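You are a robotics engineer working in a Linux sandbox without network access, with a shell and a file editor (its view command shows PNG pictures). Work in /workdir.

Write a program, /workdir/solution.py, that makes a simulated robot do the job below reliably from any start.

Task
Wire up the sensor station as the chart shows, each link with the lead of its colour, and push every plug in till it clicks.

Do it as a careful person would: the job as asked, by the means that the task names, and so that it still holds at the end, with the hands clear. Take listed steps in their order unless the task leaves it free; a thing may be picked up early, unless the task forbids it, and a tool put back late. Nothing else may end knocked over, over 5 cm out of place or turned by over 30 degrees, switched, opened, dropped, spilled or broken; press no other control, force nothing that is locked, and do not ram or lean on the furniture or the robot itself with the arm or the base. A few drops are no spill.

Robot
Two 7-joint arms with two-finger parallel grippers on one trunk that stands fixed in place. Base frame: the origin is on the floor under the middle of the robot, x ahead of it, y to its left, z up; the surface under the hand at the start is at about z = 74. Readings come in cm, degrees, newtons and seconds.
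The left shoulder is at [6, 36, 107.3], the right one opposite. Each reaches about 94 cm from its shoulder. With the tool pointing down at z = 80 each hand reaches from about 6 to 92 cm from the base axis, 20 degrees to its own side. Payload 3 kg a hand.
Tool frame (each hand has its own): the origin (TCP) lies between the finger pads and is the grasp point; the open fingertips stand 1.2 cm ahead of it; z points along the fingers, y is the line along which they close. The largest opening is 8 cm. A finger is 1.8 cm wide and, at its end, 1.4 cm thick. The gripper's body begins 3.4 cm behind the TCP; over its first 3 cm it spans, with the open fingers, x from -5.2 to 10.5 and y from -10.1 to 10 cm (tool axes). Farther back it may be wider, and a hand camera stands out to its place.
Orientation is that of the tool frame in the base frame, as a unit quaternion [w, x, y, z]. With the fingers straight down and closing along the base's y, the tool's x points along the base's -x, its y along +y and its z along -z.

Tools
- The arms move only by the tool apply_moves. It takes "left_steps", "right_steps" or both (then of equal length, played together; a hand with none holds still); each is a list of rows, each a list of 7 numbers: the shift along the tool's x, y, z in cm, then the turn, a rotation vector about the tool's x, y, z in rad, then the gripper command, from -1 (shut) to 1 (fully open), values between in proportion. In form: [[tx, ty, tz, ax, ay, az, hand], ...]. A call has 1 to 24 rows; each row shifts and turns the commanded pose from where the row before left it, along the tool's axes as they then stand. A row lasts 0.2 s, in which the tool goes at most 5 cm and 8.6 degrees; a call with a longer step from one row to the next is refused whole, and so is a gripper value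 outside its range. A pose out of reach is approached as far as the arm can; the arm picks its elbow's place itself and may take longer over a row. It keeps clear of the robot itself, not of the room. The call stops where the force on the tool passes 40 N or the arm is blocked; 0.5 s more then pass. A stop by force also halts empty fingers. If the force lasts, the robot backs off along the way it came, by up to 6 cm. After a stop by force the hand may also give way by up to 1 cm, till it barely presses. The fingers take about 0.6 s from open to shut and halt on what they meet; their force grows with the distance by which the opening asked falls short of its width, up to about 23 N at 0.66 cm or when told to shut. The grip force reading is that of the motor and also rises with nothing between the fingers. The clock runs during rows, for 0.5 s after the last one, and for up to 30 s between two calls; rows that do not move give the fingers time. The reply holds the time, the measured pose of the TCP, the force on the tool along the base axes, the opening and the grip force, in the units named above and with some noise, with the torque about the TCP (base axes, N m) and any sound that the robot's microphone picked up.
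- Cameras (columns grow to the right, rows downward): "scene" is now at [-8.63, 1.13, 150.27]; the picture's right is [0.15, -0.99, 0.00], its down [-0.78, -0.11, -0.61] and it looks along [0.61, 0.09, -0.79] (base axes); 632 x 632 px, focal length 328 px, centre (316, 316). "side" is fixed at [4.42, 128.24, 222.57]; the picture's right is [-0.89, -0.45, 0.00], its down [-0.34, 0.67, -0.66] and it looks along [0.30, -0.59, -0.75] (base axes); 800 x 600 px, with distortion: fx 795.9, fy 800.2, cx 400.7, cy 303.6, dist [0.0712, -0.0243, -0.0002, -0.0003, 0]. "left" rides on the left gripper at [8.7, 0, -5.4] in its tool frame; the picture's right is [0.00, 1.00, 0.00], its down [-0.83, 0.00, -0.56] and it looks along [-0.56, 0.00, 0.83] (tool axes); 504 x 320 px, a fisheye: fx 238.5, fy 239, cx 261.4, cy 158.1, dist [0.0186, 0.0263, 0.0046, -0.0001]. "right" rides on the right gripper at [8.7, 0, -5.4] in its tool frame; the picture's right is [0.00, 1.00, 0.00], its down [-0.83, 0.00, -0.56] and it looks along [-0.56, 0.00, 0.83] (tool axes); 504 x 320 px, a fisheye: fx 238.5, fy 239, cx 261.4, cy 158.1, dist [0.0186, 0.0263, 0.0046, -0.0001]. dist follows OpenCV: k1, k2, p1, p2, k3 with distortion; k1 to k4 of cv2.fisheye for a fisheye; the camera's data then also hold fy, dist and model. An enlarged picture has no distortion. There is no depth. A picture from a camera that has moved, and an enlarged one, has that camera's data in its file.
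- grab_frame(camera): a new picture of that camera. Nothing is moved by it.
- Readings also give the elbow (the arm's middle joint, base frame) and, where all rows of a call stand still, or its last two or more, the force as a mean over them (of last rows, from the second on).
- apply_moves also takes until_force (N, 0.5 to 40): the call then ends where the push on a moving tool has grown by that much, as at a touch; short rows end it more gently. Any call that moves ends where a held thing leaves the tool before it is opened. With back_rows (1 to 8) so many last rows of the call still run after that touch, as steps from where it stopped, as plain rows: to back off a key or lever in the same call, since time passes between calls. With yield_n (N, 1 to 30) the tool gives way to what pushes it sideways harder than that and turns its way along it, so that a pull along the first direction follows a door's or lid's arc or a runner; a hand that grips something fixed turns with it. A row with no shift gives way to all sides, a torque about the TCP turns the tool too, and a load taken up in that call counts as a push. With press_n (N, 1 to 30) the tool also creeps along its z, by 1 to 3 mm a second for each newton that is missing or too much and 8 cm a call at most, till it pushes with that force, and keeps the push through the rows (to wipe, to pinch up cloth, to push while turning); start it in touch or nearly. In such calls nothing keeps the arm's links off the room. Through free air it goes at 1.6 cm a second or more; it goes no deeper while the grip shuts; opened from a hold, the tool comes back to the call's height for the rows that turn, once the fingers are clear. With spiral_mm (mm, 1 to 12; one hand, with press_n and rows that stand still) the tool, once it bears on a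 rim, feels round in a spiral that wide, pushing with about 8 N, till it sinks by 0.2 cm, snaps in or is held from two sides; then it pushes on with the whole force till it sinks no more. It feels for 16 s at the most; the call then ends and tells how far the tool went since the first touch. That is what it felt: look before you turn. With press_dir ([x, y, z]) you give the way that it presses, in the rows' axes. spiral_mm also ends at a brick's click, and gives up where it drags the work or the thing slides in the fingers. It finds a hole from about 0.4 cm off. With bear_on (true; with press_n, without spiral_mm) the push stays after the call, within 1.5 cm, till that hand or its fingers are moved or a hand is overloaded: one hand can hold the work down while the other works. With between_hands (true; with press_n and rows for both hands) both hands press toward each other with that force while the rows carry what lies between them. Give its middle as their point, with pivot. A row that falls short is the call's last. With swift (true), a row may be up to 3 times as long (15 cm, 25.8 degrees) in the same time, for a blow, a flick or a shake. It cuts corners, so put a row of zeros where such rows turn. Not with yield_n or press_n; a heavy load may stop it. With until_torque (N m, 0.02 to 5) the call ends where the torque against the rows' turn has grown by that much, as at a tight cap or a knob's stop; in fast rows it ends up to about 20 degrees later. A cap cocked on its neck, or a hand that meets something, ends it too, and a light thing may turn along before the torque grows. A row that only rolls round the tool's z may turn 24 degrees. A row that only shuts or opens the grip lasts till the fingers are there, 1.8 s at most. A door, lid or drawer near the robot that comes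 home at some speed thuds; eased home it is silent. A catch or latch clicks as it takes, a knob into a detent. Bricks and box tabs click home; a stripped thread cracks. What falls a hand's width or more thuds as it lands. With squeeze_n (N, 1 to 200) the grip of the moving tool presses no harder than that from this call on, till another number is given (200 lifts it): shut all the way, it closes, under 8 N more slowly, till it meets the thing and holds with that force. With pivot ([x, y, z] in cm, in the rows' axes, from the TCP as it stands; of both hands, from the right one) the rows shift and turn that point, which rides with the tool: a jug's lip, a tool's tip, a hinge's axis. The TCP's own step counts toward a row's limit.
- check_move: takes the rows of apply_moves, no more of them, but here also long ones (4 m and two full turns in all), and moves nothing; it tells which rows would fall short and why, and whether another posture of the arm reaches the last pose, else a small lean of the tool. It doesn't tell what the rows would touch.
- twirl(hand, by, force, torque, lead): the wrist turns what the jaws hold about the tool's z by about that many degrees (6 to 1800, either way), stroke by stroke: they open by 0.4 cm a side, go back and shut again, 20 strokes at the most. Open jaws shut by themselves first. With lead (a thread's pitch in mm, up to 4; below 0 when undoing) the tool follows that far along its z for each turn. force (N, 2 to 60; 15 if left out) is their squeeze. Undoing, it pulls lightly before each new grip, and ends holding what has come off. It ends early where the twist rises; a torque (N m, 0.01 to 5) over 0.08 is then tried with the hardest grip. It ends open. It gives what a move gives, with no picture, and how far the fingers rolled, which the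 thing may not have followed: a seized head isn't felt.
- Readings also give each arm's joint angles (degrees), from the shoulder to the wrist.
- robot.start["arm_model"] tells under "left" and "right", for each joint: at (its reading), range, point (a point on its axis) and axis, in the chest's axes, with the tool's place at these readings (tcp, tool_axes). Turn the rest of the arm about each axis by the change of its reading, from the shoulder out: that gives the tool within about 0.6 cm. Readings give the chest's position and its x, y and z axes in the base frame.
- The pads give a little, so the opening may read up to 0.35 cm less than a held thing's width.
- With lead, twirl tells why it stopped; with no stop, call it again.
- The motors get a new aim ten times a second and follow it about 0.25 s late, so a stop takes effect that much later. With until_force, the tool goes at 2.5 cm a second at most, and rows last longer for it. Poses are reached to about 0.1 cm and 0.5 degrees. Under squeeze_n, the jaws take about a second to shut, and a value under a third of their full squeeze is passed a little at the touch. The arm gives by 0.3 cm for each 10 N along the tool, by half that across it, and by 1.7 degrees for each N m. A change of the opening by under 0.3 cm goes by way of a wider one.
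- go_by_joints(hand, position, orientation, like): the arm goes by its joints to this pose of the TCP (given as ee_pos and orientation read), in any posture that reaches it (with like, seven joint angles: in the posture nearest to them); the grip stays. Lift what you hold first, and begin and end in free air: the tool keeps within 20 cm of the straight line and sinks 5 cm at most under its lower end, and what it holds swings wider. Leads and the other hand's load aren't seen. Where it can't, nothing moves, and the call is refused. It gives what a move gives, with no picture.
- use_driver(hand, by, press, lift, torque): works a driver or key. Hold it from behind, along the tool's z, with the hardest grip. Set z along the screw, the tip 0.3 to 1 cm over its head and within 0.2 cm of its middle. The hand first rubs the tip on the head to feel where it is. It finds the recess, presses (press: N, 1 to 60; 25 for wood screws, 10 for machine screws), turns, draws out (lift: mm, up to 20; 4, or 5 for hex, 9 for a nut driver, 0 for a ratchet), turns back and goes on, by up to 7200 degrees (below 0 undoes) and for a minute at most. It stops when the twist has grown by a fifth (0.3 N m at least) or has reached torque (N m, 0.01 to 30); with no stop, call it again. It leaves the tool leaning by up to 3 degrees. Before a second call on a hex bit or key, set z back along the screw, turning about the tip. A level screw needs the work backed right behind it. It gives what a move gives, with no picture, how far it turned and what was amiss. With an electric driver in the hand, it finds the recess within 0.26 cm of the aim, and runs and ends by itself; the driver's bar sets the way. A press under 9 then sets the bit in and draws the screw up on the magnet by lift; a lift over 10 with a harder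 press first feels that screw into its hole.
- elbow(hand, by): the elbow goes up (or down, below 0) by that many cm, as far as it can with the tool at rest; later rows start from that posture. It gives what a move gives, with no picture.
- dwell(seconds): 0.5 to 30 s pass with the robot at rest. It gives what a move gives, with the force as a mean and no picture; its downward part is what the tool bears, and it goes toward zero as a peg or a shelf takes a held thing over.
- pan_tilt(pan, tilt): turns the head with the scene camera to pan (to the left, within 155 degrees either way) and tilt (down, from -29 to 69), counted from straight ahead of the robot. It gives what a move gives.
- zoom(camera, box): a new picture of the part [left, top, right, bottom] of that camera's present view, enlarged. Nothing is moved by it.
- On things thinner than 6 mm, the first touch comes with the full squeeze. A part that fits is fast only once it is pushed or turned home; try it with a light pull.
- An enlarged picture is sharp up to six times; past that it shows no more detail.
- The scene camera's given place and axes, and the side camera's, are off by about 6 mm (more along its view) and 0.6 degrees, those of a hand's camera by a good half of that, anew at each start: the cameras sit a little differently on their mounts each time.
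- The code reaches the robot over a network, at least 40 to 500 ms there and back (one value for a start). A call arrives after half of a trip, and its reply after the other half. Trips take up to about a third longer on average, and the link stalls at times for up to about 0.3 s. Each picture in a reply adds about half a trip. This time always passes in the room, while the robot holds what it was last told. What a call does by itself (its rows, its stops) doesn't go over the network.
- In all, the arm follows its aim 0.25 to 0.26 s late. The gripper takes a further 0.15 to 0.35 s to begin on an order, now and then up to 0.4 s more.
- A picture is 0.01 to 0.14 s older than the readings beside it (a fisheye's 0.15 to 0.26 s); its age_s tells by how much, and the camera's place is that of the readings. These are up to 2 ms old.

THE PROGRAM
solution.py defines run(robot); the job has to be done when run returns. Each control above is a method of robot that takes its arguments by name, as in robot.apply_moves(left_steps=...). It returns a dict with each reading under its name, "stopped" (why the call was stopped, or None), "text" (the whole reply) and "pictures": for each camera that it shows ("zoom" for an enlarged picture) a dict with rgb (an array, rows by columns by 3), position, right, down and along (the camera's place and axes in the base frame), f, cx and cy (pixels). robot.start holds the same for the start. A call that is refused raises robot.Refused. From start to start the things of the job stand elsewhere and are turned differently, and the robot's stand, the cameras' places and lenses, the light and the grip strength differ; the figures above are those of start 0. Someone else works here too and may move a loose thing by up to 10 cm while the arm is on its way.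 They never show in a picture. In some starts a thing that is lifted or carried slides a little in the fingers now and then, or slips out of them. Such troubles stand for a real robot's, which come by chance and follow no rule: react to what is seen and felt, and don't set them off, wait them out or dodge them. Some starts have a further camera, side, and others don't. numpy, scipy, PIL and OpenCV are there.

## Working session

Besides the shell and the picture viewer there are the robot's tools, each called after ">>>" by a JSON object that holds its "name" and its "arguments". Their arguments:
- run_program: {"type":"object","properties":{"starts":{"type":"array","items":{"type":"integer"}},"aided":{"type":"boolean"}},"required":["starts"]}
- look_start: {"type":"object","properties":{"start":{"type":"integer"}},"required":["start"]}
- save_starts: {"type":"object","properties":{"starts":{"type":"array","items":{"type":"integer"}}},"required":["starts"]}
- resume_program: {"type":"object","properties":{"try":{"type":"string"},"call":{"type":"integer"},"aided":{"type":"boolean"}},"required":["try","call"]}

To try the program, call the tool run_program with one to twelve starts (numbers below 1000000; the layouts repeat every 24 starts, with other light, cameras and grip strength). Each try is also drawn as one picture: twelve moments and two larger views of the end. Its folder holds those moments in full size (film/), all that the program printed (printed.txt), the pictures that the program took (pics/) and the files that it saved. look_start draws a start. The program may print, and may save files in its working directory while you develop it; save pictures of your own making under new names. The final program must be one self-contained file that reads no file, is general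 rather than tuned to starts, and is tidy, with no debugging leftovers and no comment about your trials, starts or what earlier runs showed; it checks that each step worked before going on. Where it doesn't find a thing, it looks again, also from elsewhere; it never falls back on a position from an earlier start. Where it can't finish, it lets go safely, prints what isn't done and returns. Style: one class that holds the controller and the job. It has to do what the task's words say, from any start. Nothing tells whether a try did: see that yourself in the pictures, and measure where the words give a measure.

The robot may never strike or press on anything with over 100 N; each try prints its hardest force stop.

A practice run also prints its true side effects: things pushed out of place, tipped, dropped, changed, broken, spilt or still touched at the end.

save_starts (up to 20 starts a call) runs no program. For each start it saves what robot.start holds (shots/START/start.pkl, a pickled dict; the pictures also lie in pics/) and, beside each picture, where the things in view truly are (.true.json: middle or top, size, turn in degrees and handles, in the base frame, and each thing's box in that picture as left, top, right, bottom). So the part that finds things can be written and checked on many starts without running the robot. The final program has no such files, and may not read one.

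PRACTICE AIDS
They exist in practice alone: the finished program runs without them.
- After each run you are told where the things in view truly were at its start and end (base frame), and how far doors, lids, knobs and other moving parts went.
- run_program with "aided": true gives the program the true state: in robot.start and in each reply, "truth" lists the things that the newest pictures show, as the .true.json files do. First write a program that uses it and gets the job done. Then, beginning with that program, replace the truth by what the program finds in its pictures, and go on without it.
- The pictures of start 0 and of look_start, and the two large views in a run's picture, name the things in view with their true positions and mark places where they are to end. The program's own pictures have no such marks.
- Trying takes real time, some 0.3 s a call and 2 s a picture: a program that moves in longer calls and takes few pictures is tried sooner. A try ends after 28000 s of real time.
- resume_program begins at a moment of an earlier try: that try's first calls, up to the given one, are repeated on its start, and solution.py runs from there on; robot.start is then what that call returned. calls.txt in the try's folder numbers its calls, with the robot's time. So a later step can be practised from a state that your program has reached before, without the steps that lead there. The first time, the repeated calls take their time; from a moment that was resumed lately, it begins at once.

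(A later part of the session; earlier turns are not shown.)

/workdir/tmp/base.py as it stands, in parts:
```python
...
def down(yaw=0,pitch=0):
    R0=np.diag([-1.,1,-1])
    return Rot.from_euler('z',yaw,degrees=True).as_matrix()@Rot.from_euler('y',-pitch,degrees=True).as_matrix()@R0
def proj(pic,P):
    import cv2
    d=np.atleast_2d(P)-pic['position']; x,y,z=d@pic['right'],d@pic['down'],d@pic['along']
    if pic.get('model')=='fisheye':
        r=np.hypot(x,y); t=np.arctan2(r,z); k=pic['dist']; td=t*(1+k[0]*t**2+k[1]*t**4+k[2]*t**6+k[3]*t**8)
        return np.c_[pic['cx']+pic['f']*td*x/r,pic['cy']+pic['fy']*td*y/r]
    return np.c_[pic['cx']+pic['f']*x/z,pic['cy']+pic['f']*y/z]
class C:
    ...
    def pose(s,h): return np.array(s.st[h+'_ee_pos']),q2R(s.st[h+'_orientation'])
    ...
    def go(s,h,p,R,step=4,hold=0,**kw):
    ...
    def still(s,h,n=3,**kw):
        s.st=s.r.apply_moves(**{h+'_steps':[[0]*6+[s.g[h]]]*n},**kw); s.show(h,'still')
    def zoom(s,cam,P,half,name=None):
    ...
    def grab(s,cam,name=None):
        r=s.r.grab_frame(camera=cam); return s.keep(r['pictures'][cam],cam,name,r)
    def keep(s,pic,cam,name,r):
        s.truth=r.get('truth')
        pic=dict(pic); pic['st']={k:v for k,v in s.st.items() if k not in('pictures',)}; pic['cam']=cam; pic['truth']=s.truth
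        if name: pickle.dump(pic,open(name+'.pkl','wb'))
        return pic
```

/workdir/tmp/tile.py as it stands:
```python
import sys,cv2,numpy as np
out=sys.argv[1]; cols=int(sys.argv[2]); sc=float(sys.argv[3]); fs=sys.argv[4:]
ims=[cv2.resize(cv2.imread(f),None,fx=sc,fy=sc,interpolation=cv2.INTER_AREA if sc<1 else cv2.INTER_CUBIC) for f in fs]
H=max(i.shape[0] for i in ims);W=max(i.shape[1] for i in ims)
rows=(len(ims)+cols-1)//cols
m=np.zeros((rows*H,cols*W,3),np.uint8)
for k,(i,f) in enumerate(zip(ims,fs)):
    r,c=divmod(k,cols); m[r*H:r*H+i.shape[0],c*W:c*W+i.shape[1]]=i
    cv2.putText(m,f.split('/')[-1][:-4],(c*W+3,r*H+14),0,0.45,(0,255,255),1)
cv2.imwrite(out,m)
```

View /workdir/tmp/a.png

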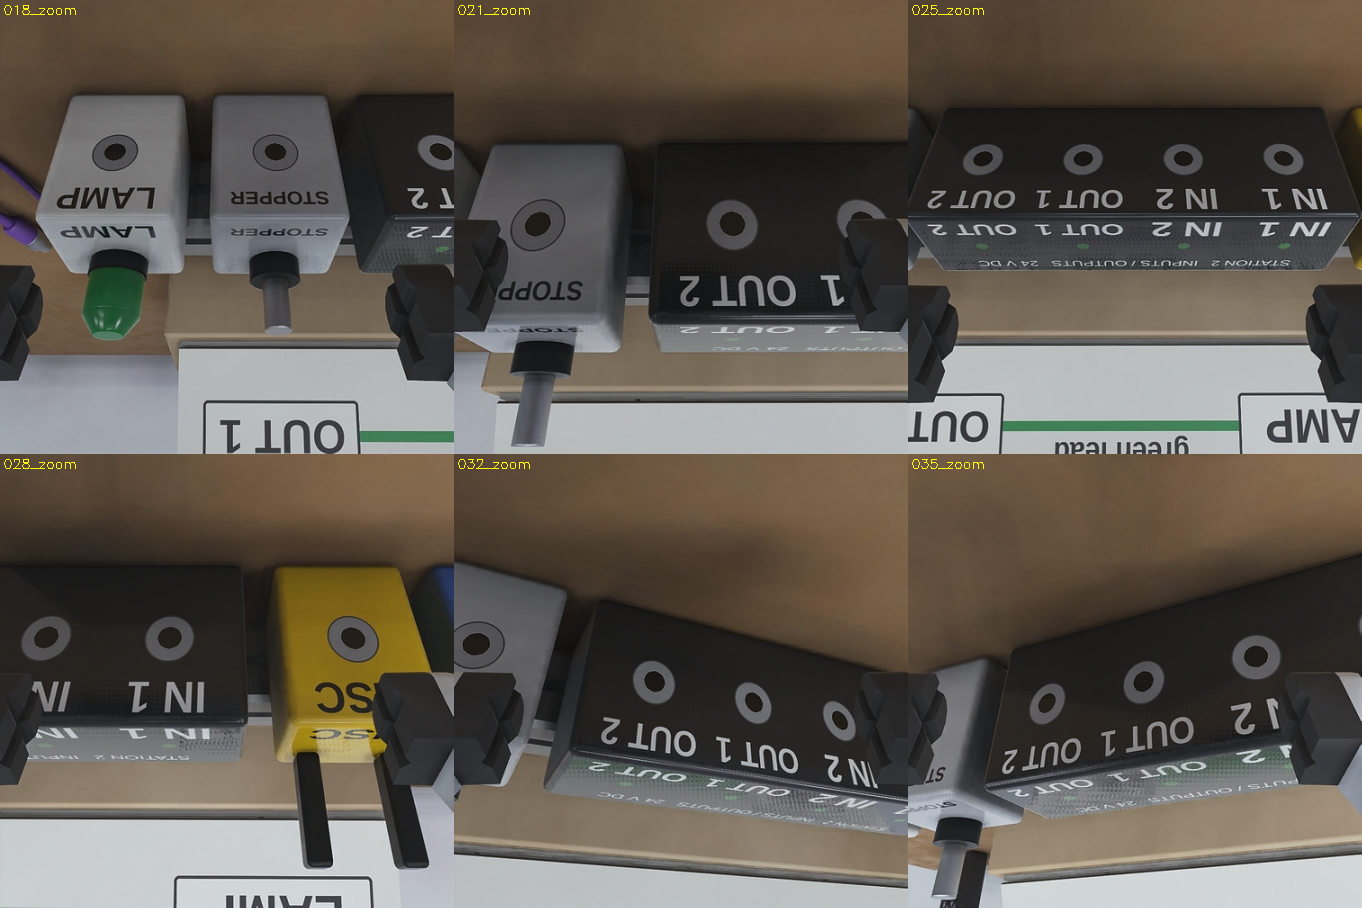

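```bash
cd /workdir; cat > tmp/tri.py <<'E'
import pickle,numpy as np,cv2,sys
sys.path.insert(0,'tmp')
from base import *
P=[pickle.load(open(f'runs/004_start0/stz{k}.pkl','rb')) for k in range(6)]
def t2p(x,y):
    k=int(x//453.6)+3*int(y//453.6); return k,(x%453.6)/.9,(y%453.6)/.9
def ray(p,u,v): 
    d=p['along']+p['right']*(u-p['cx'])/p['f']+p['down']*(v-p['cy'])/p['f']; return d/np.linalg.norm(d)
def hole(k,u,v):
    g=cv2.cvtColor(P[k]['rgb'],cv2.COLOR_RGB2GRAY).astype(float)
    u,v=int(u),int(v); w=g[v-22:v+23,u-22:u+23]
    thr=(g[v,u]+np.percentile(w,70))/2
    n,l,s,c=cv2.connectedComponentsWithStats((w<thr).astype(np.uint8),connectivity=4)
    i=l[22,22]; return u-22+c[i][0]+.5,v-22+c[i][1]+.5,s[i,2]
def tri(obs,ref=True):
    A=np.zeros((3,3));b=np.zeros(3);L=[]
    for x,y in obs:
        k,u,v=t2p(x,y);w=0
        if ref:u,v,w=hole(k,u,v)
        d=ray(P[k],u,v);M=np.eye(3)-np.outer(d,d);A+=M;b+=M@P[k]['position'];L.append((k,M,w))
    X=np.linalg.solve(A,b)
    return X,[round(np.linalg.norm(M@(X-P[k]['position'])),2).item() for k,M,w in L],[round(w*((X-P[k]['position'])@P[k]['along'])/P[k]['f'],2).item() for k,M,w in L]
print('STOP',tri([(275,152),(538,224),(476,644)]))
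print('OUT2',tri([(436,152),(732,224),(983,158),(654,681),(1047,704)]))
print('OUT1',tri([(1083,158),(752,703),(1143,682)]))
print('IN2',tri([(1183,158),(46,638),(839,720),(1256,656)]))
print('IN1',tri([(1283,158),(170,638)]))
print('blk top front corner',tri([(650,318),(896+12,214),(548,780),(988,783)][0:1]+[(548,780),(988,783)],False))
print('blk bottom corner',tri([(358,96),(657,143),(946,108),(600,600),(1013,650)],False))
print('stopper tip',tri([(279,330),(528,445),(942,897)],False))
for k,(x,y) in {'lamp':(115,152),'disc':(353,638)}.items():
    k_,u,v=t2p(x,y);u,v,w=hole(k_,u,v);d=ray(P[k_],u,v);print(k,P[k_]['position']+d*(72-P[k_]['position'][0])/d[0])
E
python3 tmp/tri.py
```

```text
STOP (array([69.06, -5.74, 78.22]), [0.04, 0.02, 0.06], [1.01, 1.03, 1.12])
OUT2 (array([69.05,  1.94, 78.19]), [0.02, 0.02, 0.03, 0.04, 0.04], [1.05, 1.03, 0.98, 0.98, 0.85])
OUT1 (array([69.05,  7.13, 78.2 ]), [0.02, 0.03, 0.05], [1.03, 0.88, 0.95])
IN2 (array([69.08, 12.34, 78.17]), [0.01, 0.02, 0.02, 0.04], [1.03, 1.02, 0.85, 1.04])
IN1 (array([69.07, 17.55, 78.17]), [0.0, 0.0], [1.03, 1.02])
blk top front corner (array([70.02, -1.4 , 81.62]), [0.35, 0.84, 0.53], [0.0, 0.0, 0.0])
blk bottom corner (array([69.37, -1.13, 74.28]), [0.03, 0.09, 0.05, 0.14, 0.04], [0.0, 0.0, 0.0, 0.0, 0.0])
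stopper tip (array([73.22, -5.73, 84.82]), [0.02, 0.02, 0.02], [0.0, 0.0, 0.0])
lamp [ 72.   -14.16  76.  ]
disc [72.   26.25 76.69]
```

```bash
cd /workdir; cat tmp/base.py > solution.py; cat >> solution.py <<'E'
def run(robot):
    c=C(robot); h='left'
    c.go('right',[45,-30,105],down())
    c.go(h,[58,32,86],down(0,15)); c.zoom(h,[69,32,78.2],80,'sock1')
    c.go(h,[63,28,81],down(0,15)); c.zoom(h,[69,32,78.2],80,'sock2')
    c.go(h,[62,40,88],down(0,15))
    c.g[h]=3.4/4-1
    c.go(h,[72,56,84],down(0,-10)); c.zoom(h,[67,56,74.7],60,'plugtop')
    d=np.array([np.cos(np.radians(-6)),np.sin(np.radians(-6)),0]); P=np.array([67.1,54,74.7])-0.5*d
    R=down(-6,15)
    c.go(h,P+[0,0,4],R); c.go(h,P+[0,0,2],R); c.zoom(h,P,60,'pre')
    c.go(h,P+[0,0,0],R,step=0.15,until_force=3)
    c.still(h)
    c.go(h,c.pose(h)[0]+[0,0,0.1],R)
    c.g[h]=-1; c.still(h,5)
    c.zoom(h,P,60,'held0')
    c.go(h,P+[0,0,8],R)
    c.zoom(h,P+[0,0,7.3],60,'held1'); c.grab(h,'held1f')
    c.go(h,[62,32.3,82],down(0,15))
    c.go(h,[62,32.3,78.9],down(0,15))
    c.zoom(h,[62,32.3,78.2],60,'held2'); c.grab(h,'held2f')
    c.zoom('scene',[62,40,78],60)
    c.go('right',[58,5,90],down(90,15))
    c.go('right',[58,15,80],down(90,15))
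    c.zoom('right',[60,32,81],90,'side')
E
```

```text
(no output)
```

>>> {"name": "run_program", "arguments": {"starts": [0], "aided": true}}

```text
start 0: the program ran to its end; ended at 34 s after 27 calls; force stops 0; side effects: io orange b is still touched; picture: runs/005_start0/film.png
truly, at the start (base frame, cm): orange lead middle [53.9, 57.6, 74.2]; orange plug middle [67.6, 58.3, 74.7], turned 84.0 degrees; orange plug middle [67.1, 54.0, 74.7], turned 84.0 degrees; grey lead middle [69.8, 42.9, 74.3]; grey plug middle [81.8, 49.5, 74.7], turned 110.0 degrees; grey plug middle [83.3, 45.4, 74.7], turned 109.0 degrees; purple lead middle [70.2, -26.0, 74.3]; purple plug middle [82.1, -19.1, 74.7], turned 113.0 degrees; purple plug middle [83.7, -23.1, 74.7], turned 110.0 degrees; green lead middle [61.5, -34.7, 74.3]; green plug middle [74.8, -32.6, 74.7], turned 94.0 degrees; green plug middle [75.0, -34.1, 74.7], turned 97.0 degrees; wiring chart middle [94.4, 10.0, 95.3], turned -90.0 degrees
truly, at the end (base frame, cm): orange lead middle [53.9, 42.9, 74.6]; orange plug middle [69.3, 52.8, 74.8], turned 117.0 degrees; orange plug middle [62.6, 32.3, 78.1], turned 90.0 degrees; grey lead middle [69.8, 42.9, 74.3]; grey plug middle [81.8, 49.5, 74.7], turned 110.0 degrees; grey plug middle [83.3, 45.4, 74.7], turned 109.0 degrees; purple lead middle [70.2, -26.0, 74.3]; purple plug middle [82.1, -19.1, 74.7], turned 113.0 degrees; purple plug middle [83.7, -23.1, 74.7], turned 110.0 degrees; green lead middle [61.5, -34.7, 74.3]; green plug middle [74.8, -32.6, 74.7], turned 94.0 degrees; green plug middle [75.0, -34.1, 74.7], turned 97.0 degrees; wiring chart middle [94.4, 10.0, 95.3], turned -90.0 degrees
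go[ 45. -30. 105.] right t 1.9 [ 45.25 -30.16 104.7 ] z [ 0.  0. -1.] F [-0.1, 0.4, -0.3] w 8.0 0.1 stop None []
go[58. 32. 86.] left t 5.3 [58.08 31.93 85.9 ] z [ 0.25  0.   -0.97] F [-0.8, 0.0, 1.5] w 8.0 0.0 stop None []
go[63. 28. 81.] left t 7.0 [63.27 28.13 81.1 ] z [ 0.26 -0.   -0.96] F [-0.7, 0.1, 1.2] w 8.0 0.1 stop None []
go[62. 40. 88.] left t 8.9 [61.83 39.91 87.93] z [ 0.26  0.   -0.97] F [0.4, 0.6, -0.4] w 8.0 0.1 stop None []
go[72. 56. 84.] left t 10.6 [71.37 55.98 84.22] z [-0.17 -0.   -0.98] F [0.3, -1.4, 0.3] w 3.46 0.1 stop None []
go[66.6  54.05 78.7 ] left t 12.6 [66.93 54.05 78.75] z [ 0.26 -0.03 -0.96] F [-0.2, -0.8, 0.1] w 3.46 0.0 stop None []
go[66.6  54.05 76.7 ] left t 13.6 [66.6  53.9  76.84] z [ 0.26 -0.03 -0.97] F [-0.9, 0.3, 0.3] w 3.46 0.1 stop None []
go[66.6  54.05 74.7 ] left t 17.0 [66.68 54.22 75.43] z [ 0.26 -0.03 -0.97] F [0.2, 0.3, 0.3] w 3.46 0.1 stop stopped in row 11 (left hand): the force on the tool changed by as much as was asked; the commanded pose now lies on the row's line, as far along as the tool got ["stopped in row 11 (left hand): the force on the tool changed by as much as was asked; the commanded pose now lies on the row's line, as far along as the tool got"]
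still left t 18.3 [66.6  54.18 75.41] z [ 0.26 -0.03 -0.97] F [0.2, 0.3, 0.0] w 3.46 0.1 stop None []
go[66.6  54.18 75.51] left t 19.3 [66.6  54.07 75.54] z [ 0.26 -0.03 -0.97] F [-0.4, 0.0, -0.4] w 3.46 0.0 stop None []
still left t 21.5 [66.6  54.08 75.54] z [ 0.26 -0.03 -0.97] F [-0.7, 0.5, -0.5] w 1.4 23.2 stop None []
go[66.6  54.05 82.7 ] left t 23.1 [66.64 54.07 82.77] z [ 0.26 -0.03 -0.97] F [-0.2, 0.8, -0.9] w 1.4 23.0 stop None []
go[62.  32.3 82. ] left t 25.9 [61.92 32.45 81.95] z [ 0.26  0.   -0.96] F [-0.1, 0.4, 0.0] w 1.4 22.8 stop None []
go[62.  32.3 78.9] left t 26.8 [62.12 32.26 78.81] z [ 0.26  0.   -0.97] F [-0.8, -0.7, -0.3] w 1.4 23.1 stop None []
go[58.  5. 90.] right t 31.4 [57.82  5.04 90.08] z [ 0.    0.26 -0.97] F [0.1, -0.5, -0.2] w 8.0 0.1 stop None []
go[58. 15. 80.] right t 33.1 [57.88 14.98 79.8 ] z [ 0.    0.26 -0.96] F [0.6, 0.5, -1.4] w 8.0 0.1 stop None []
```

```bash
cd /workdir; P=runs/005_start0/pics; python3 tmp/tile.py tmp/a.png 3 0.9 $(ls $P/*zoom.png | tail -7) $(ls $P/*left.png | tail -2)
```

```text
(no output)
```

View /workdir/tmp/a.png

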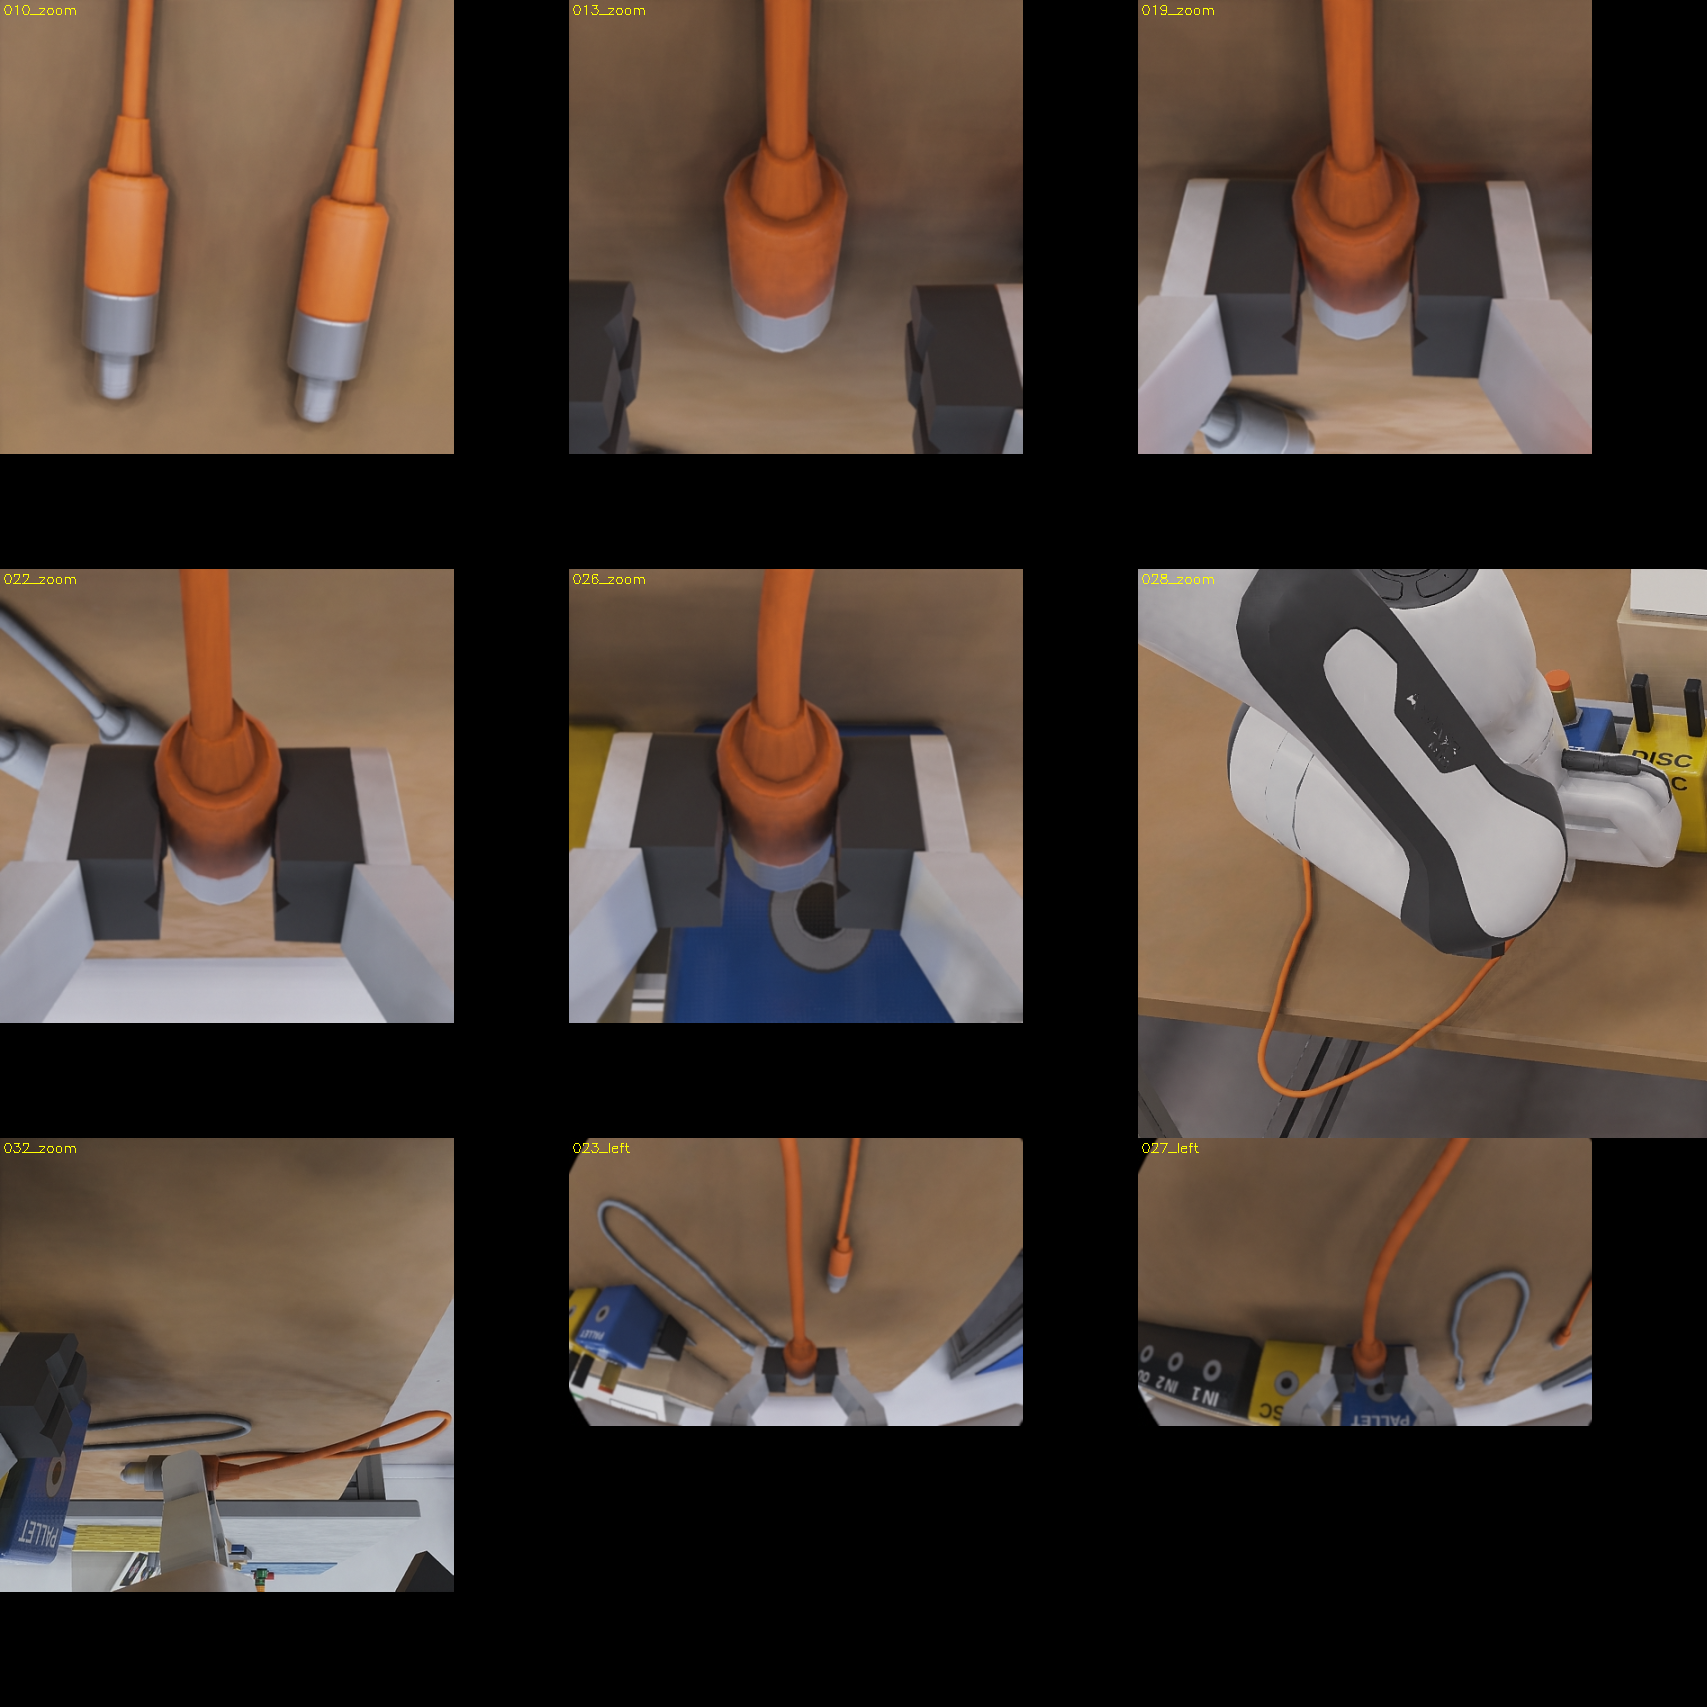

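```bash
cd /workdir; cat runs/005_start0/calls.txt | tail -9; cat > tmp/t2.py <<'E'
import pickle,numpy as np,cv2,sys
sys.path.insert(0,'tmp')
from base import *
L=lambda n:pickle.load(open(f'runs/005_start0/{n}.pkl','rb'))
def ray(p,u,v): 
    d=p['along']+p['right']*(u-p['cx'])/p['f']+p['down']*(v-p['cy'])/p['f']; return d/np.linalg.norm(d)
p=L('plugtop')
X,Y=np.meshgrid(np.arange(62,72,0.0125),np.arange(52,56,0.0125))
a=np.radians(-6);c=np.array([67.1,54.0])
s,t=X-67,Y-54
uv=proj(p,np.c_[(c[0]+s*np.cos(a)-t*np.sin(a)).ravel(),(c[1]+s*np.sin(a)+t*np.cos(a)).ravel(),np.full(X.size,74.75)]).astype(np.float32)-.5
im=cv2.remap(p['rgb'],uv[:,0].reshape(X.shape),uv[:,1].reshape(X.shape),1)
for k in range(11): cv2.line(im,(80*k,0),(80*k,319),(0,0,255),1)
for k in range(4): cv2.line(im,(0,80*k),(799,80*k),(0,0,255),1)
cv2.imwrite('tmp/a.png',im[...,::-1])
for n in('sock1','sock2'):
    p=L(n);u,v=proj(p,[69.06,33.1,78.2])[0];g=cv2.cvtColor(p['rgb'],cv2.COLOR_RGB2HSV)
    m=((g[...,1]<70)&(g[...,2]>70)).astype(np.uint8)
    cs,hh=cv2.findContours(m,cv2.RETR_CCOMP,cv2.CHAIN_APPROX_NONE)
    for c_,h in zip(cs,hh[0]):
        if h[3]>=0 and len(c_)>30:
            e=cv2.fitEllipse(c_)
            if np.hypot(e[0][0]-u,e[0][1]-v)<60:
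                d=ray(p,e[0][0]+.5,e[0][1]+.5);print(n,p['position']+d*(69.06-p['position'][0])/d[0])
E
python3 tmp/t2.py
```

```text
19 23.7 s grab_frame
20 25.9 s apply_moves
21 26.8 s apply_moves
22 27.1 s zoom
23 27.5 s grab_frame
24 27.9 s zoom
25 31.4 s apply_moves
26 33.1 s apply_moves
27 33.4 s zoom
sock1 [69.06 33.02 78.33]
sock2 [69.06 32.87 78.26]
```

View /workdir/tmp/a.png

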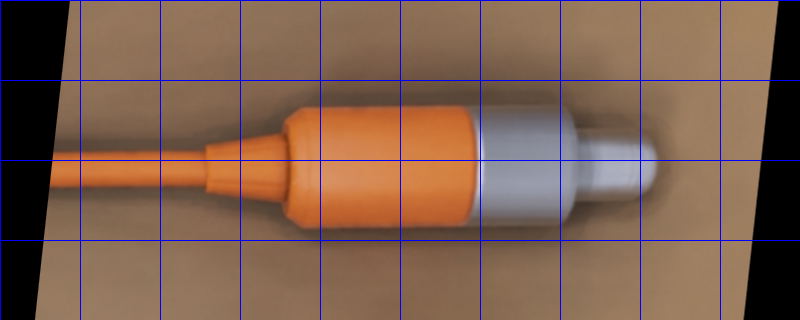

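```bash
cd /workdir; cat tmp/base.py > solution.py; cat >> solution.py <<'E'
def run(robot):
    c=C(robot); h='left'; c.g[h]=-1; R=down(0,15)
    c.st=robot.dwell(seconds=0.5)
    c.go(h,[65.2,32.9,78.9],R); c.go(h,[65.2,32.9,78.9],R)
    c.zoom(h,[65.2,32.9,78.2],45,'held3'); print([t for t in c.truth if t['name']=='orange plug'])
    for x in (65.6,65.9,66.2,66.5,66.7,66.9,67.1,67.3):
        c.go(h,[x,32.9,78.9],R,hold=3)
        if abs(c.st['left_force'][0])>20: break
    c.zoom(h,[66.2,32.9,78.2],45,'held4'); print([t for t in c.truth if t['name']=='orange plug'])
    x=c.pose(h)[0][0]
    for d in (0.1,0.2,0.3,0.4):
        c.go(h,[x-d,32.9,78.9],R,hold=3)
        if c.st['left_force'][0]>5: break
    c.g[h]=3/4-1; c.still(h,5)
    c.go(h,c.pose(h)[0]+[-1,0,5],R)
    c.grab(h); print([t for t in c.truth if t['name']=='orange plug'])
    c.go(h,[45,45,105],R)
    c.zoom('scene',[62,36,78],60)
    c.go('right',[45,-5,95],down(0)); c.go('right',[30,-5,108],down(90)@Rot.from_euler('x',-45,degrees=True).as_matrix())
    c.zoom('scene',c.pose('right')[0]+[0,0,5],90,'hand1')
E
```

```text
(no output)
```

>>> {"name": "resume_program", "arguments": {"try": "runs/005_start0", "call": 24, "aided": true}}

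```text
start 0: the program crashed; ended at 58 s after 21 calls; force stops 0; side effects: none; picture: runs/006_start0/film.png
truly, at the start (base frame, cm): orange lead middle [53.9, 57.6, 74.2]; orange plug middle [67.6, 58.3, 74.7], turned 84.0 degrees; orange plug middle [67.1, 54.0, 74.7], turned 84.0 degrees; grey lead middle [69.8, 42.9, 74.3]; grey plug middle [81.8, 49.5, 74.7], turned 110.0 degrees; grey plug middle [83.3, 45.4, 74.7], turned 109.0 degrees; purple lead middle [70.2, -26.0, 74.3]; purple plug middle [82.1, -19.1, 74.7], turned 113.0 degrees; purple plug middle [83.7, -23.1, 74.7], turned 110.0 degrees; green lead middle [61.5, -34.7, 74.3]; green plug middle [74.8, -32.6, 74.7], turned 94.0 degrees; green plug middle [75.0, -34.1, 74.7], turned 97.0 degrees; wiring chart middle [94.4, 10.0, 95.3], turned -90.0 degrees
truly, at the end (base frame, cm): orange lead middle [55.8, 44.2, 75.0]; orange plug middle [67.8, 58.5, 74.8], turned 124.0 degrees; orange plug middle [67.3, 33.0, 78.1], turned 91.0 degrees; grey lead middle [69.8, 42.9, 74.3]; grey plug middle [81.8, 49.5, 74.7], turned 110.0 degrees; grey plug middle [83.3, 45.4, 74.7], turned 109.0 degrees; purple lead middle [70.2, -26.0, 74.3]; purple plug middle [82.1, -19.1, 74.7], turned 113.0 degrees; purple plug middle [83.7, -23.1, 74.7], turned 110.0 degrees; green lead middle [61.5, -34.7, 74.3]; green plug middle [74.8, -32.6, 74.7], turned 94.0 degrees; green plug middle [75.0, -34.1, 74.7], turned 97.0 degrees
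None []
go[66.5 32.9 78.9] left t 37.7 [66.31 33.   78.77] z [ 0.25 -0.   -0.97] F [-8.1, 7.0, -2.3] w 1.4 23.2 stop None []
go[66.7 32.9 78.9] left t 39.3 [66.56 32.97 78.8 ] z [ 0.26  0.   -0.97] F [-8.6, 7.1, -3.8] w 1.4 22.7 stop None []
go[66.9 32.9 78.9] left t 40.9 [66.81 33.   78.85] z [ 0.25 -0.   -0.97] F [-12.2, 7.3, -5.1] w 1.4 22.7 stop None ['heard: snap']
go[67.1 32.9 78.9] left t 42.4 [66.82 32.97 78.83] z [ 0.26  0.   -0.97] F [-18.8, 10.0, -5.6] w 1.4 23.3 stop None []
go[67.3 32.9 78.9] left t 44.0 [67.41 33.   78.93] z [ 0.26  0.   -0.97] F [-21.9, 9.2, -4.7] w 1.4 22.5 stop None []
[{'name': 'orange plug', 'centre': [67.8, 58.5, 74.8], 'size': [1.5, 1.5, 5.5], 'yaw': 123.0, 'tilt': 90, 'foot_top_z': [74.0, 75.5]}, {'name': 'orange plug', 'centre': [67.3, 33.0, 78.0], 'size': [1.5, 1.5, 5.5], 'yaw': 90.0, 'tilt': 90, 'foot_top_z': [77.2, 78.8]}]
go[67.31 32.9  78.9 ] left t 45.9 [67.41 32.99 78.92] z [ 0.26  0.   -0.97] F [-17.7, 12.9, -5.6] w 1.4 22.5 stop None []
go[67.21 32.9  78.9 ] left t 47.5 [67.4  32.98 78.92] z [ 0.26 -0.   -0.96] F [-11.6, 13.0, -5.0] w 1.4 22.6 stop None []
go[67.11 32.9  78.9 ] left t 49.0 [67.39 32.96 78.95] z [ 0.27 -0.   -0.96] F [-1.5, 15.5, -7.2] w 1.4 23.6 stop None []
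go[67.01 32.9  78.9 ] left t 50.6 [67.36 32.94 79.02] z [ 0.27  0.   -0.96] F [7.8, 16.0, -6.3] w 1.43 23.0 stop None []
still left t 53.2 [67.38 32.89 79.01] z [ 0.27  0.   -0.96] F [0.1, 0.8, 0.0] w 3.02 0.1 stop None []
go[66.38 32.89 84.01] left t 54.5 [66.28 32.29 84.1 ] z [ 0.26 -0.01 -0.97] F [-0.4, -0.2, 0.0] w 3.02 0.0 stop None []
[{'name': 'orange plug', 'centre': [67.8, 58.5, 74.8], 'size': [1.5, 1.5, 5.5], 'yaw': 124.0, 'tilt': 90, 'foot_top_z': [74.0, 75.5]}, {'name': 'orange plug', 'centre': [67.3, 33.0, 78.1], 'size': [1.5, 1.5, 5.5], 'yaw': 91.0, 'tilt': 88, 'foot_top_z': [77.2, 79.0]}]
go[ 45.  45. 105.] left t 57.5 [ 44.76  44.62 105.12] z [ 0.26  0.   -0.96] F [0.6, 0.7, -1.2] w 3.02 0.1 stop None []
Traceback (most recent call last):
  File "solution.py", line 70, in run
    c.zoom('scene',[62,36,78],60)
    ~~~~~~^^^^^^^^^^^^^^^^^^^^^^^
  File "solution.py", line 37, in zoom
    if cam=='scene': pic=s.r.start['pictures']['scene']
                         ~~~~~~~~~~~~~~~~~~~~~^^^^^^^^^
KeyError: 'scene'
```

```bash
cd /workdir; head -8 runs/006_start0/printed.txt | cut -c1-330;  P=runs/006_start0/pics; python3 tmp/tile.py tmp/a.png 3 0.8 $(ls $P/*zoom.png | tail -2) $(ls $P/*left.png | tail -1)
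```

```text
go[65.2 32.9 78.9] left t 29.8 [65.28 32.94 79.04] z [ 0.27 -0.01 -0.96] F [0.1, 0.4, -0.1] w 1.39 22.6 stop None []
go[65.2 32.9 78.9] left t 30.8 [65.17 32.91 78.79] z [ 0.26  0.   -0.97] F [0.3, 0.0, 0.3] w 1.39 23.5 stop None []
[{'name': 'orange plug', 'centre': [67.8, 58.6, 74.8], 'size': [1.5, 1.5, 5.5], 'yaw': 121.0, 'tilt': 90, 'foot_top_z': [73.9, 75.6]}, {'name': 'orange plug', 'centre': [65.7, 32.9, 78.0], 'size': [1.5, 1.5, 5.5], 'yaw': 90.0, 'tilt': 90, 'foot_top_z': [77.3, 78.8]}]
go[65.6 32.9 78.9] left t 32.8 [65.5  32.81 78.93] z [ 0.26  0.   -0.97] F [-0.4, 0.5, 0.6] w 1.39 23.4 stop None []
go[65.9 32.9 78.9] left t 34.4 [65.87 33.   78.77] z [ 0.26 -0.   -0.97] F [-1.0, 3.1, -1.0] w 1.39 22.8 stop None []
go[66.2 32.9 78.9] left t 36.1 [66.09 32.97 78.79] z [ 0.26  0.   -0.97] F [-1.3, 3.1, -2.6] w 1.39 22.5 stop None []
go[66.5 32.9 78.9] left t 37.7 [66.31 33.   78.77] z [ 0.25 -0.   -0.97] F [-8.1, 7.0, -2.3] w 1.4 23.2 stop None []
go[66.7 32.9 78.9] left t 39.3 [66.56 32.97 78.8 ] z [ 0.26  0.   -0.97] F [-8.6, 7.1, -3.8] w 1.4 22.7 stop None []
```

View /workdir/tmp/a.png

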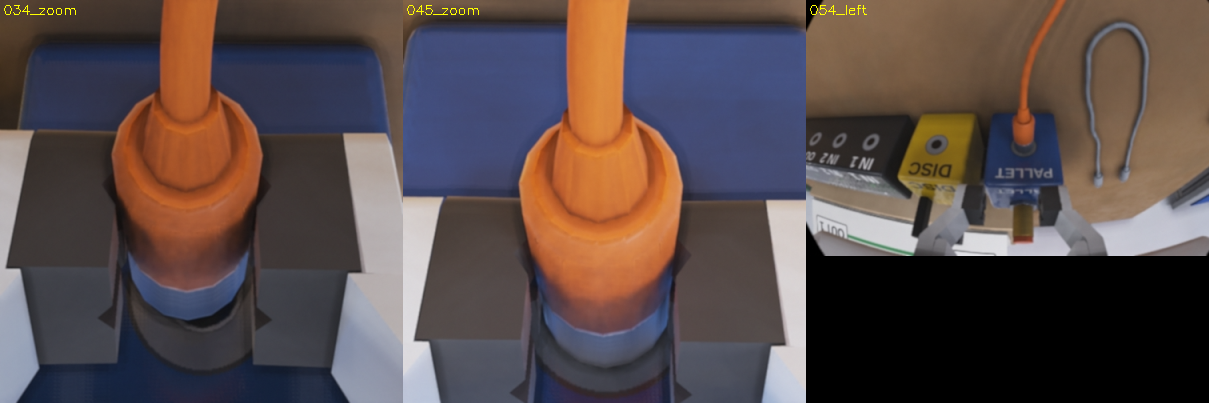

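```bash
cd /workdir; python3 - <<'E'
import pickle
for i in range(24):
    s=pickle.load(open(f'shots/{i}/start.pkl','rb'))
    print(i,[k for k in s['pictures']['scene'] if k not in('position','right','down','along','f','cx','cy','age_s','rgb')],s['pictures']['left']['cx'],s['pictures']['right']['f'],end='; ')
E
cat tmp/base.py > solution.py; cat >> solution.py <<'E'
def run(robot):
    c=C(robot)
    c.show=lambda *a:0
    c.go('left',[30,62,110],down(0,0)); c.go('right',[30,-58,110],down(0,0))
    robot.pan_tilt(pan=5,tilt=42)
    pic=c.grab('scene','wide')
    def z(pts,name):
        uv=proj(pic,np.array(pts,float)); lo,hi=uv.min(0),uv.max(0)
        r=robot.zoom(camera='scene',box=[int(lo[0]),int(lo[1]),int(hi[0])+1,int(hi[1])+1]); p=c.keep(r['pictures']['zoom'],'scene',name,r)
        print(name,p['rgb'].shape,p['f'],end='; ')
    yc=np.mean([t['centre'][1] for t in c.truth if t['name']=='wiring chart'] or [10])
    z([[x,y,74] for x in (42,100) for y in (yc+8,yc+58)],'L')
    z([[x,y,74] for x in (42,100) for y in (yc-8,yc-58)],'R')
    z([[69,y,78] for y in (-35,50)],'S')
    z([[85,yc+24,80],[85,yc-24,80],[104,yc-24,110],[104,yc+24,110]],'C')
E
```

```text
0 [] 261.4 238.5; 1 [] 261.4 238.5; 2 [] 261.4 238.5; 3 [] 261.4 238.5; 4 [] 261.4 238.5; 5 [] 261.4 238.5; 6 [] 261.4 238.5; 7 [] 261.4 238.5; 8 [] 261.4 238.5; 9 [] 261.4 238.5; 10 [] 261.4 238.5; 11 [] 261.4 238.5; 12 [] 261.4 238.5; 13 [] 261.4 238.5; 14 [] 261.4 238.5; 15 [] 261.4 238.5; 16 [] 261.4 238.5; 17 [] 261.4 238.5; 18 [] 261.4 238.5; 19 [] 261.4 238.5; 20 [] 261.4 238.5; 21 [] 261.4 238.5; 22 [] 261.4 238.5; 23 [] 261.4 238.5; 
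```

>>> {"name": "run_program", "arguments": {"starts": [5,19], "aided": true}}

```text
start 5: the program ran to its end; ended at 9 s after 8 calls; force stops 0; side effects: none; picture: runs/007_start5/film.png
truly, at the start (base frame, cm): orange lead middle [77.8, 48.4, 74.3]; orange plug middle [89.8, 53.7, 74.7], turned 117.0 degrees; orange plug middle [91.7, 49.8, 74.7], turned 117.0 degrees; grey lead middle [62.6, 42.7, 74.3]; grey plug middle [76.2, 44.4, 74.7], turned 88.0 degrees; grey plug middle [76.1, 40.0, 74.7], turned 88.0 degrees; purple lead middle [66.1, -28.5, 74.6]; purple plug middle [77.1, -20.3, 74.8], turned 114.0 degrees; purple plug middle [79.7, -25.1, 74.8], turned 115.0 degrees; green lead middle [74.5, -29.2, 74.4]; green plug middle [87.2, -31.4, 74.7], turned 66.0 degrees; green plug middle [87.2, -36.1, 74.7], turned 70.0 degrees
truly, at the end (base frame, cm): orange lead middle [77.8, 48.4, 74.3]; orange plug middle [89.8, 53.7, 74.7], turned 117.0 degrees; orange plug middle [91.7, 49.8, 74.7], turned 117.0 degrees; grey lead middle [62.6, 42.7, 74.3]; grey plug middle [76.2, 44.4, 74.7], turned 88.0 degrees; grey plug middle [76.1, 40.0, 74.7], turned 88.0 degrees; purple lead middle [66.1, -28.5, 74.6]; purple plug middle [77.1, -20.3, 74.8], turned 114.0 degrees; purple plug middle [79.7, -25.1, 74.8], turned 115.0 degrees; green lead middle [74.5, -29.2, 74.4]; green plug middle [87.2, -31.4, 74.7], turned 66.0 degrees; green plug middle [87.2, -36.1, 74.7], turned 70.0 degrees
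L (632, 632, 3) 1021.5; R (632, 632, 3) 1076.0; S (632, 632, 3) 791.2; C (632, 632, 3) 1441.1;

start 19: the program ran to its end; ended at 8 s after 8 calls; force stops 0; side effects: none; picture: runs/007_start19/film.png
truly, at the start (base frame, cm): orange lead middle [59.2, 46.6, 74.3]; orange plug middle [68.7, 56.5, 74.7], turned 127.0 degrees; orange plug middle [71.4, 52.9, 74.7], turned 127.0 degrees; grey lead middle [78.7, 40.7, 74.3]; grey plug middle [92.3, 42.3, 74.7], turned 88.0 degrees; grey plug middle [92.1, 37.9, 74.7], turned 88.0 degrees; purple lead middle [75.3, -28.1, 74.4]; purple plug middle [86.8, -20.3, 74.7], turned 112.0 degrees; purple plug middle [88.3, -24.5, 74.7], turned 118.0 degrees; green lead middle [75.6, -35.1, 74.6]; green plug middle [89.3, -34.2, 74.7], turned -85.0 degrees; green plug middle [88.3, -38.2, 74.8], turned -107.0 degrees
truly, at the end (base frame, cm): orange lead middle [59.2, 46.6, 74.3]; orange plug middle [68.7, 56.5, 74.7], turned 127.0 degrees; orange plug middle [71.4, 52.9, 74.7], turned 127.0 degrees; grey lead middle [78.7, 40.7, 74.3]; grey plug middle [92.3, 42.3, 74.7], turned 88.0 degrees; grey plug middle [92.1, 37.9, 74.7], turned 88.0 degrees; purple lead middle [75.3, -28.1, 74.4]; purple plug middle [86.8, -20.3, 74.7], turned 112.0 degrees; purple plug middle [88.3, -24.5, 74.7], turned 118.0 degrees; green lead middle [75.6, -35.1, 74.6]; green plug middle [89.3, -34.2, 74.7], turned -85.0 degrees; green plug middle [88.3, -38.2, 74.8], turned -107.0 degrees
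L (632, 632, 3) 1025.4; R (632, 632, 3) 1074.0; S (632, 632, 3) 792.6; C (632, 632, 3) 1440.5;
```

```bash
cd /workdir; python3 tmp/tile.py tmp/a.png 3 0.85 $(for s in 5 19; do ls runs/007_start$s/pics/*scene.png | tail -1; ls runs/007_start$s/pics/*zoom.png | head -2; done)
```

```text
(no output)
```

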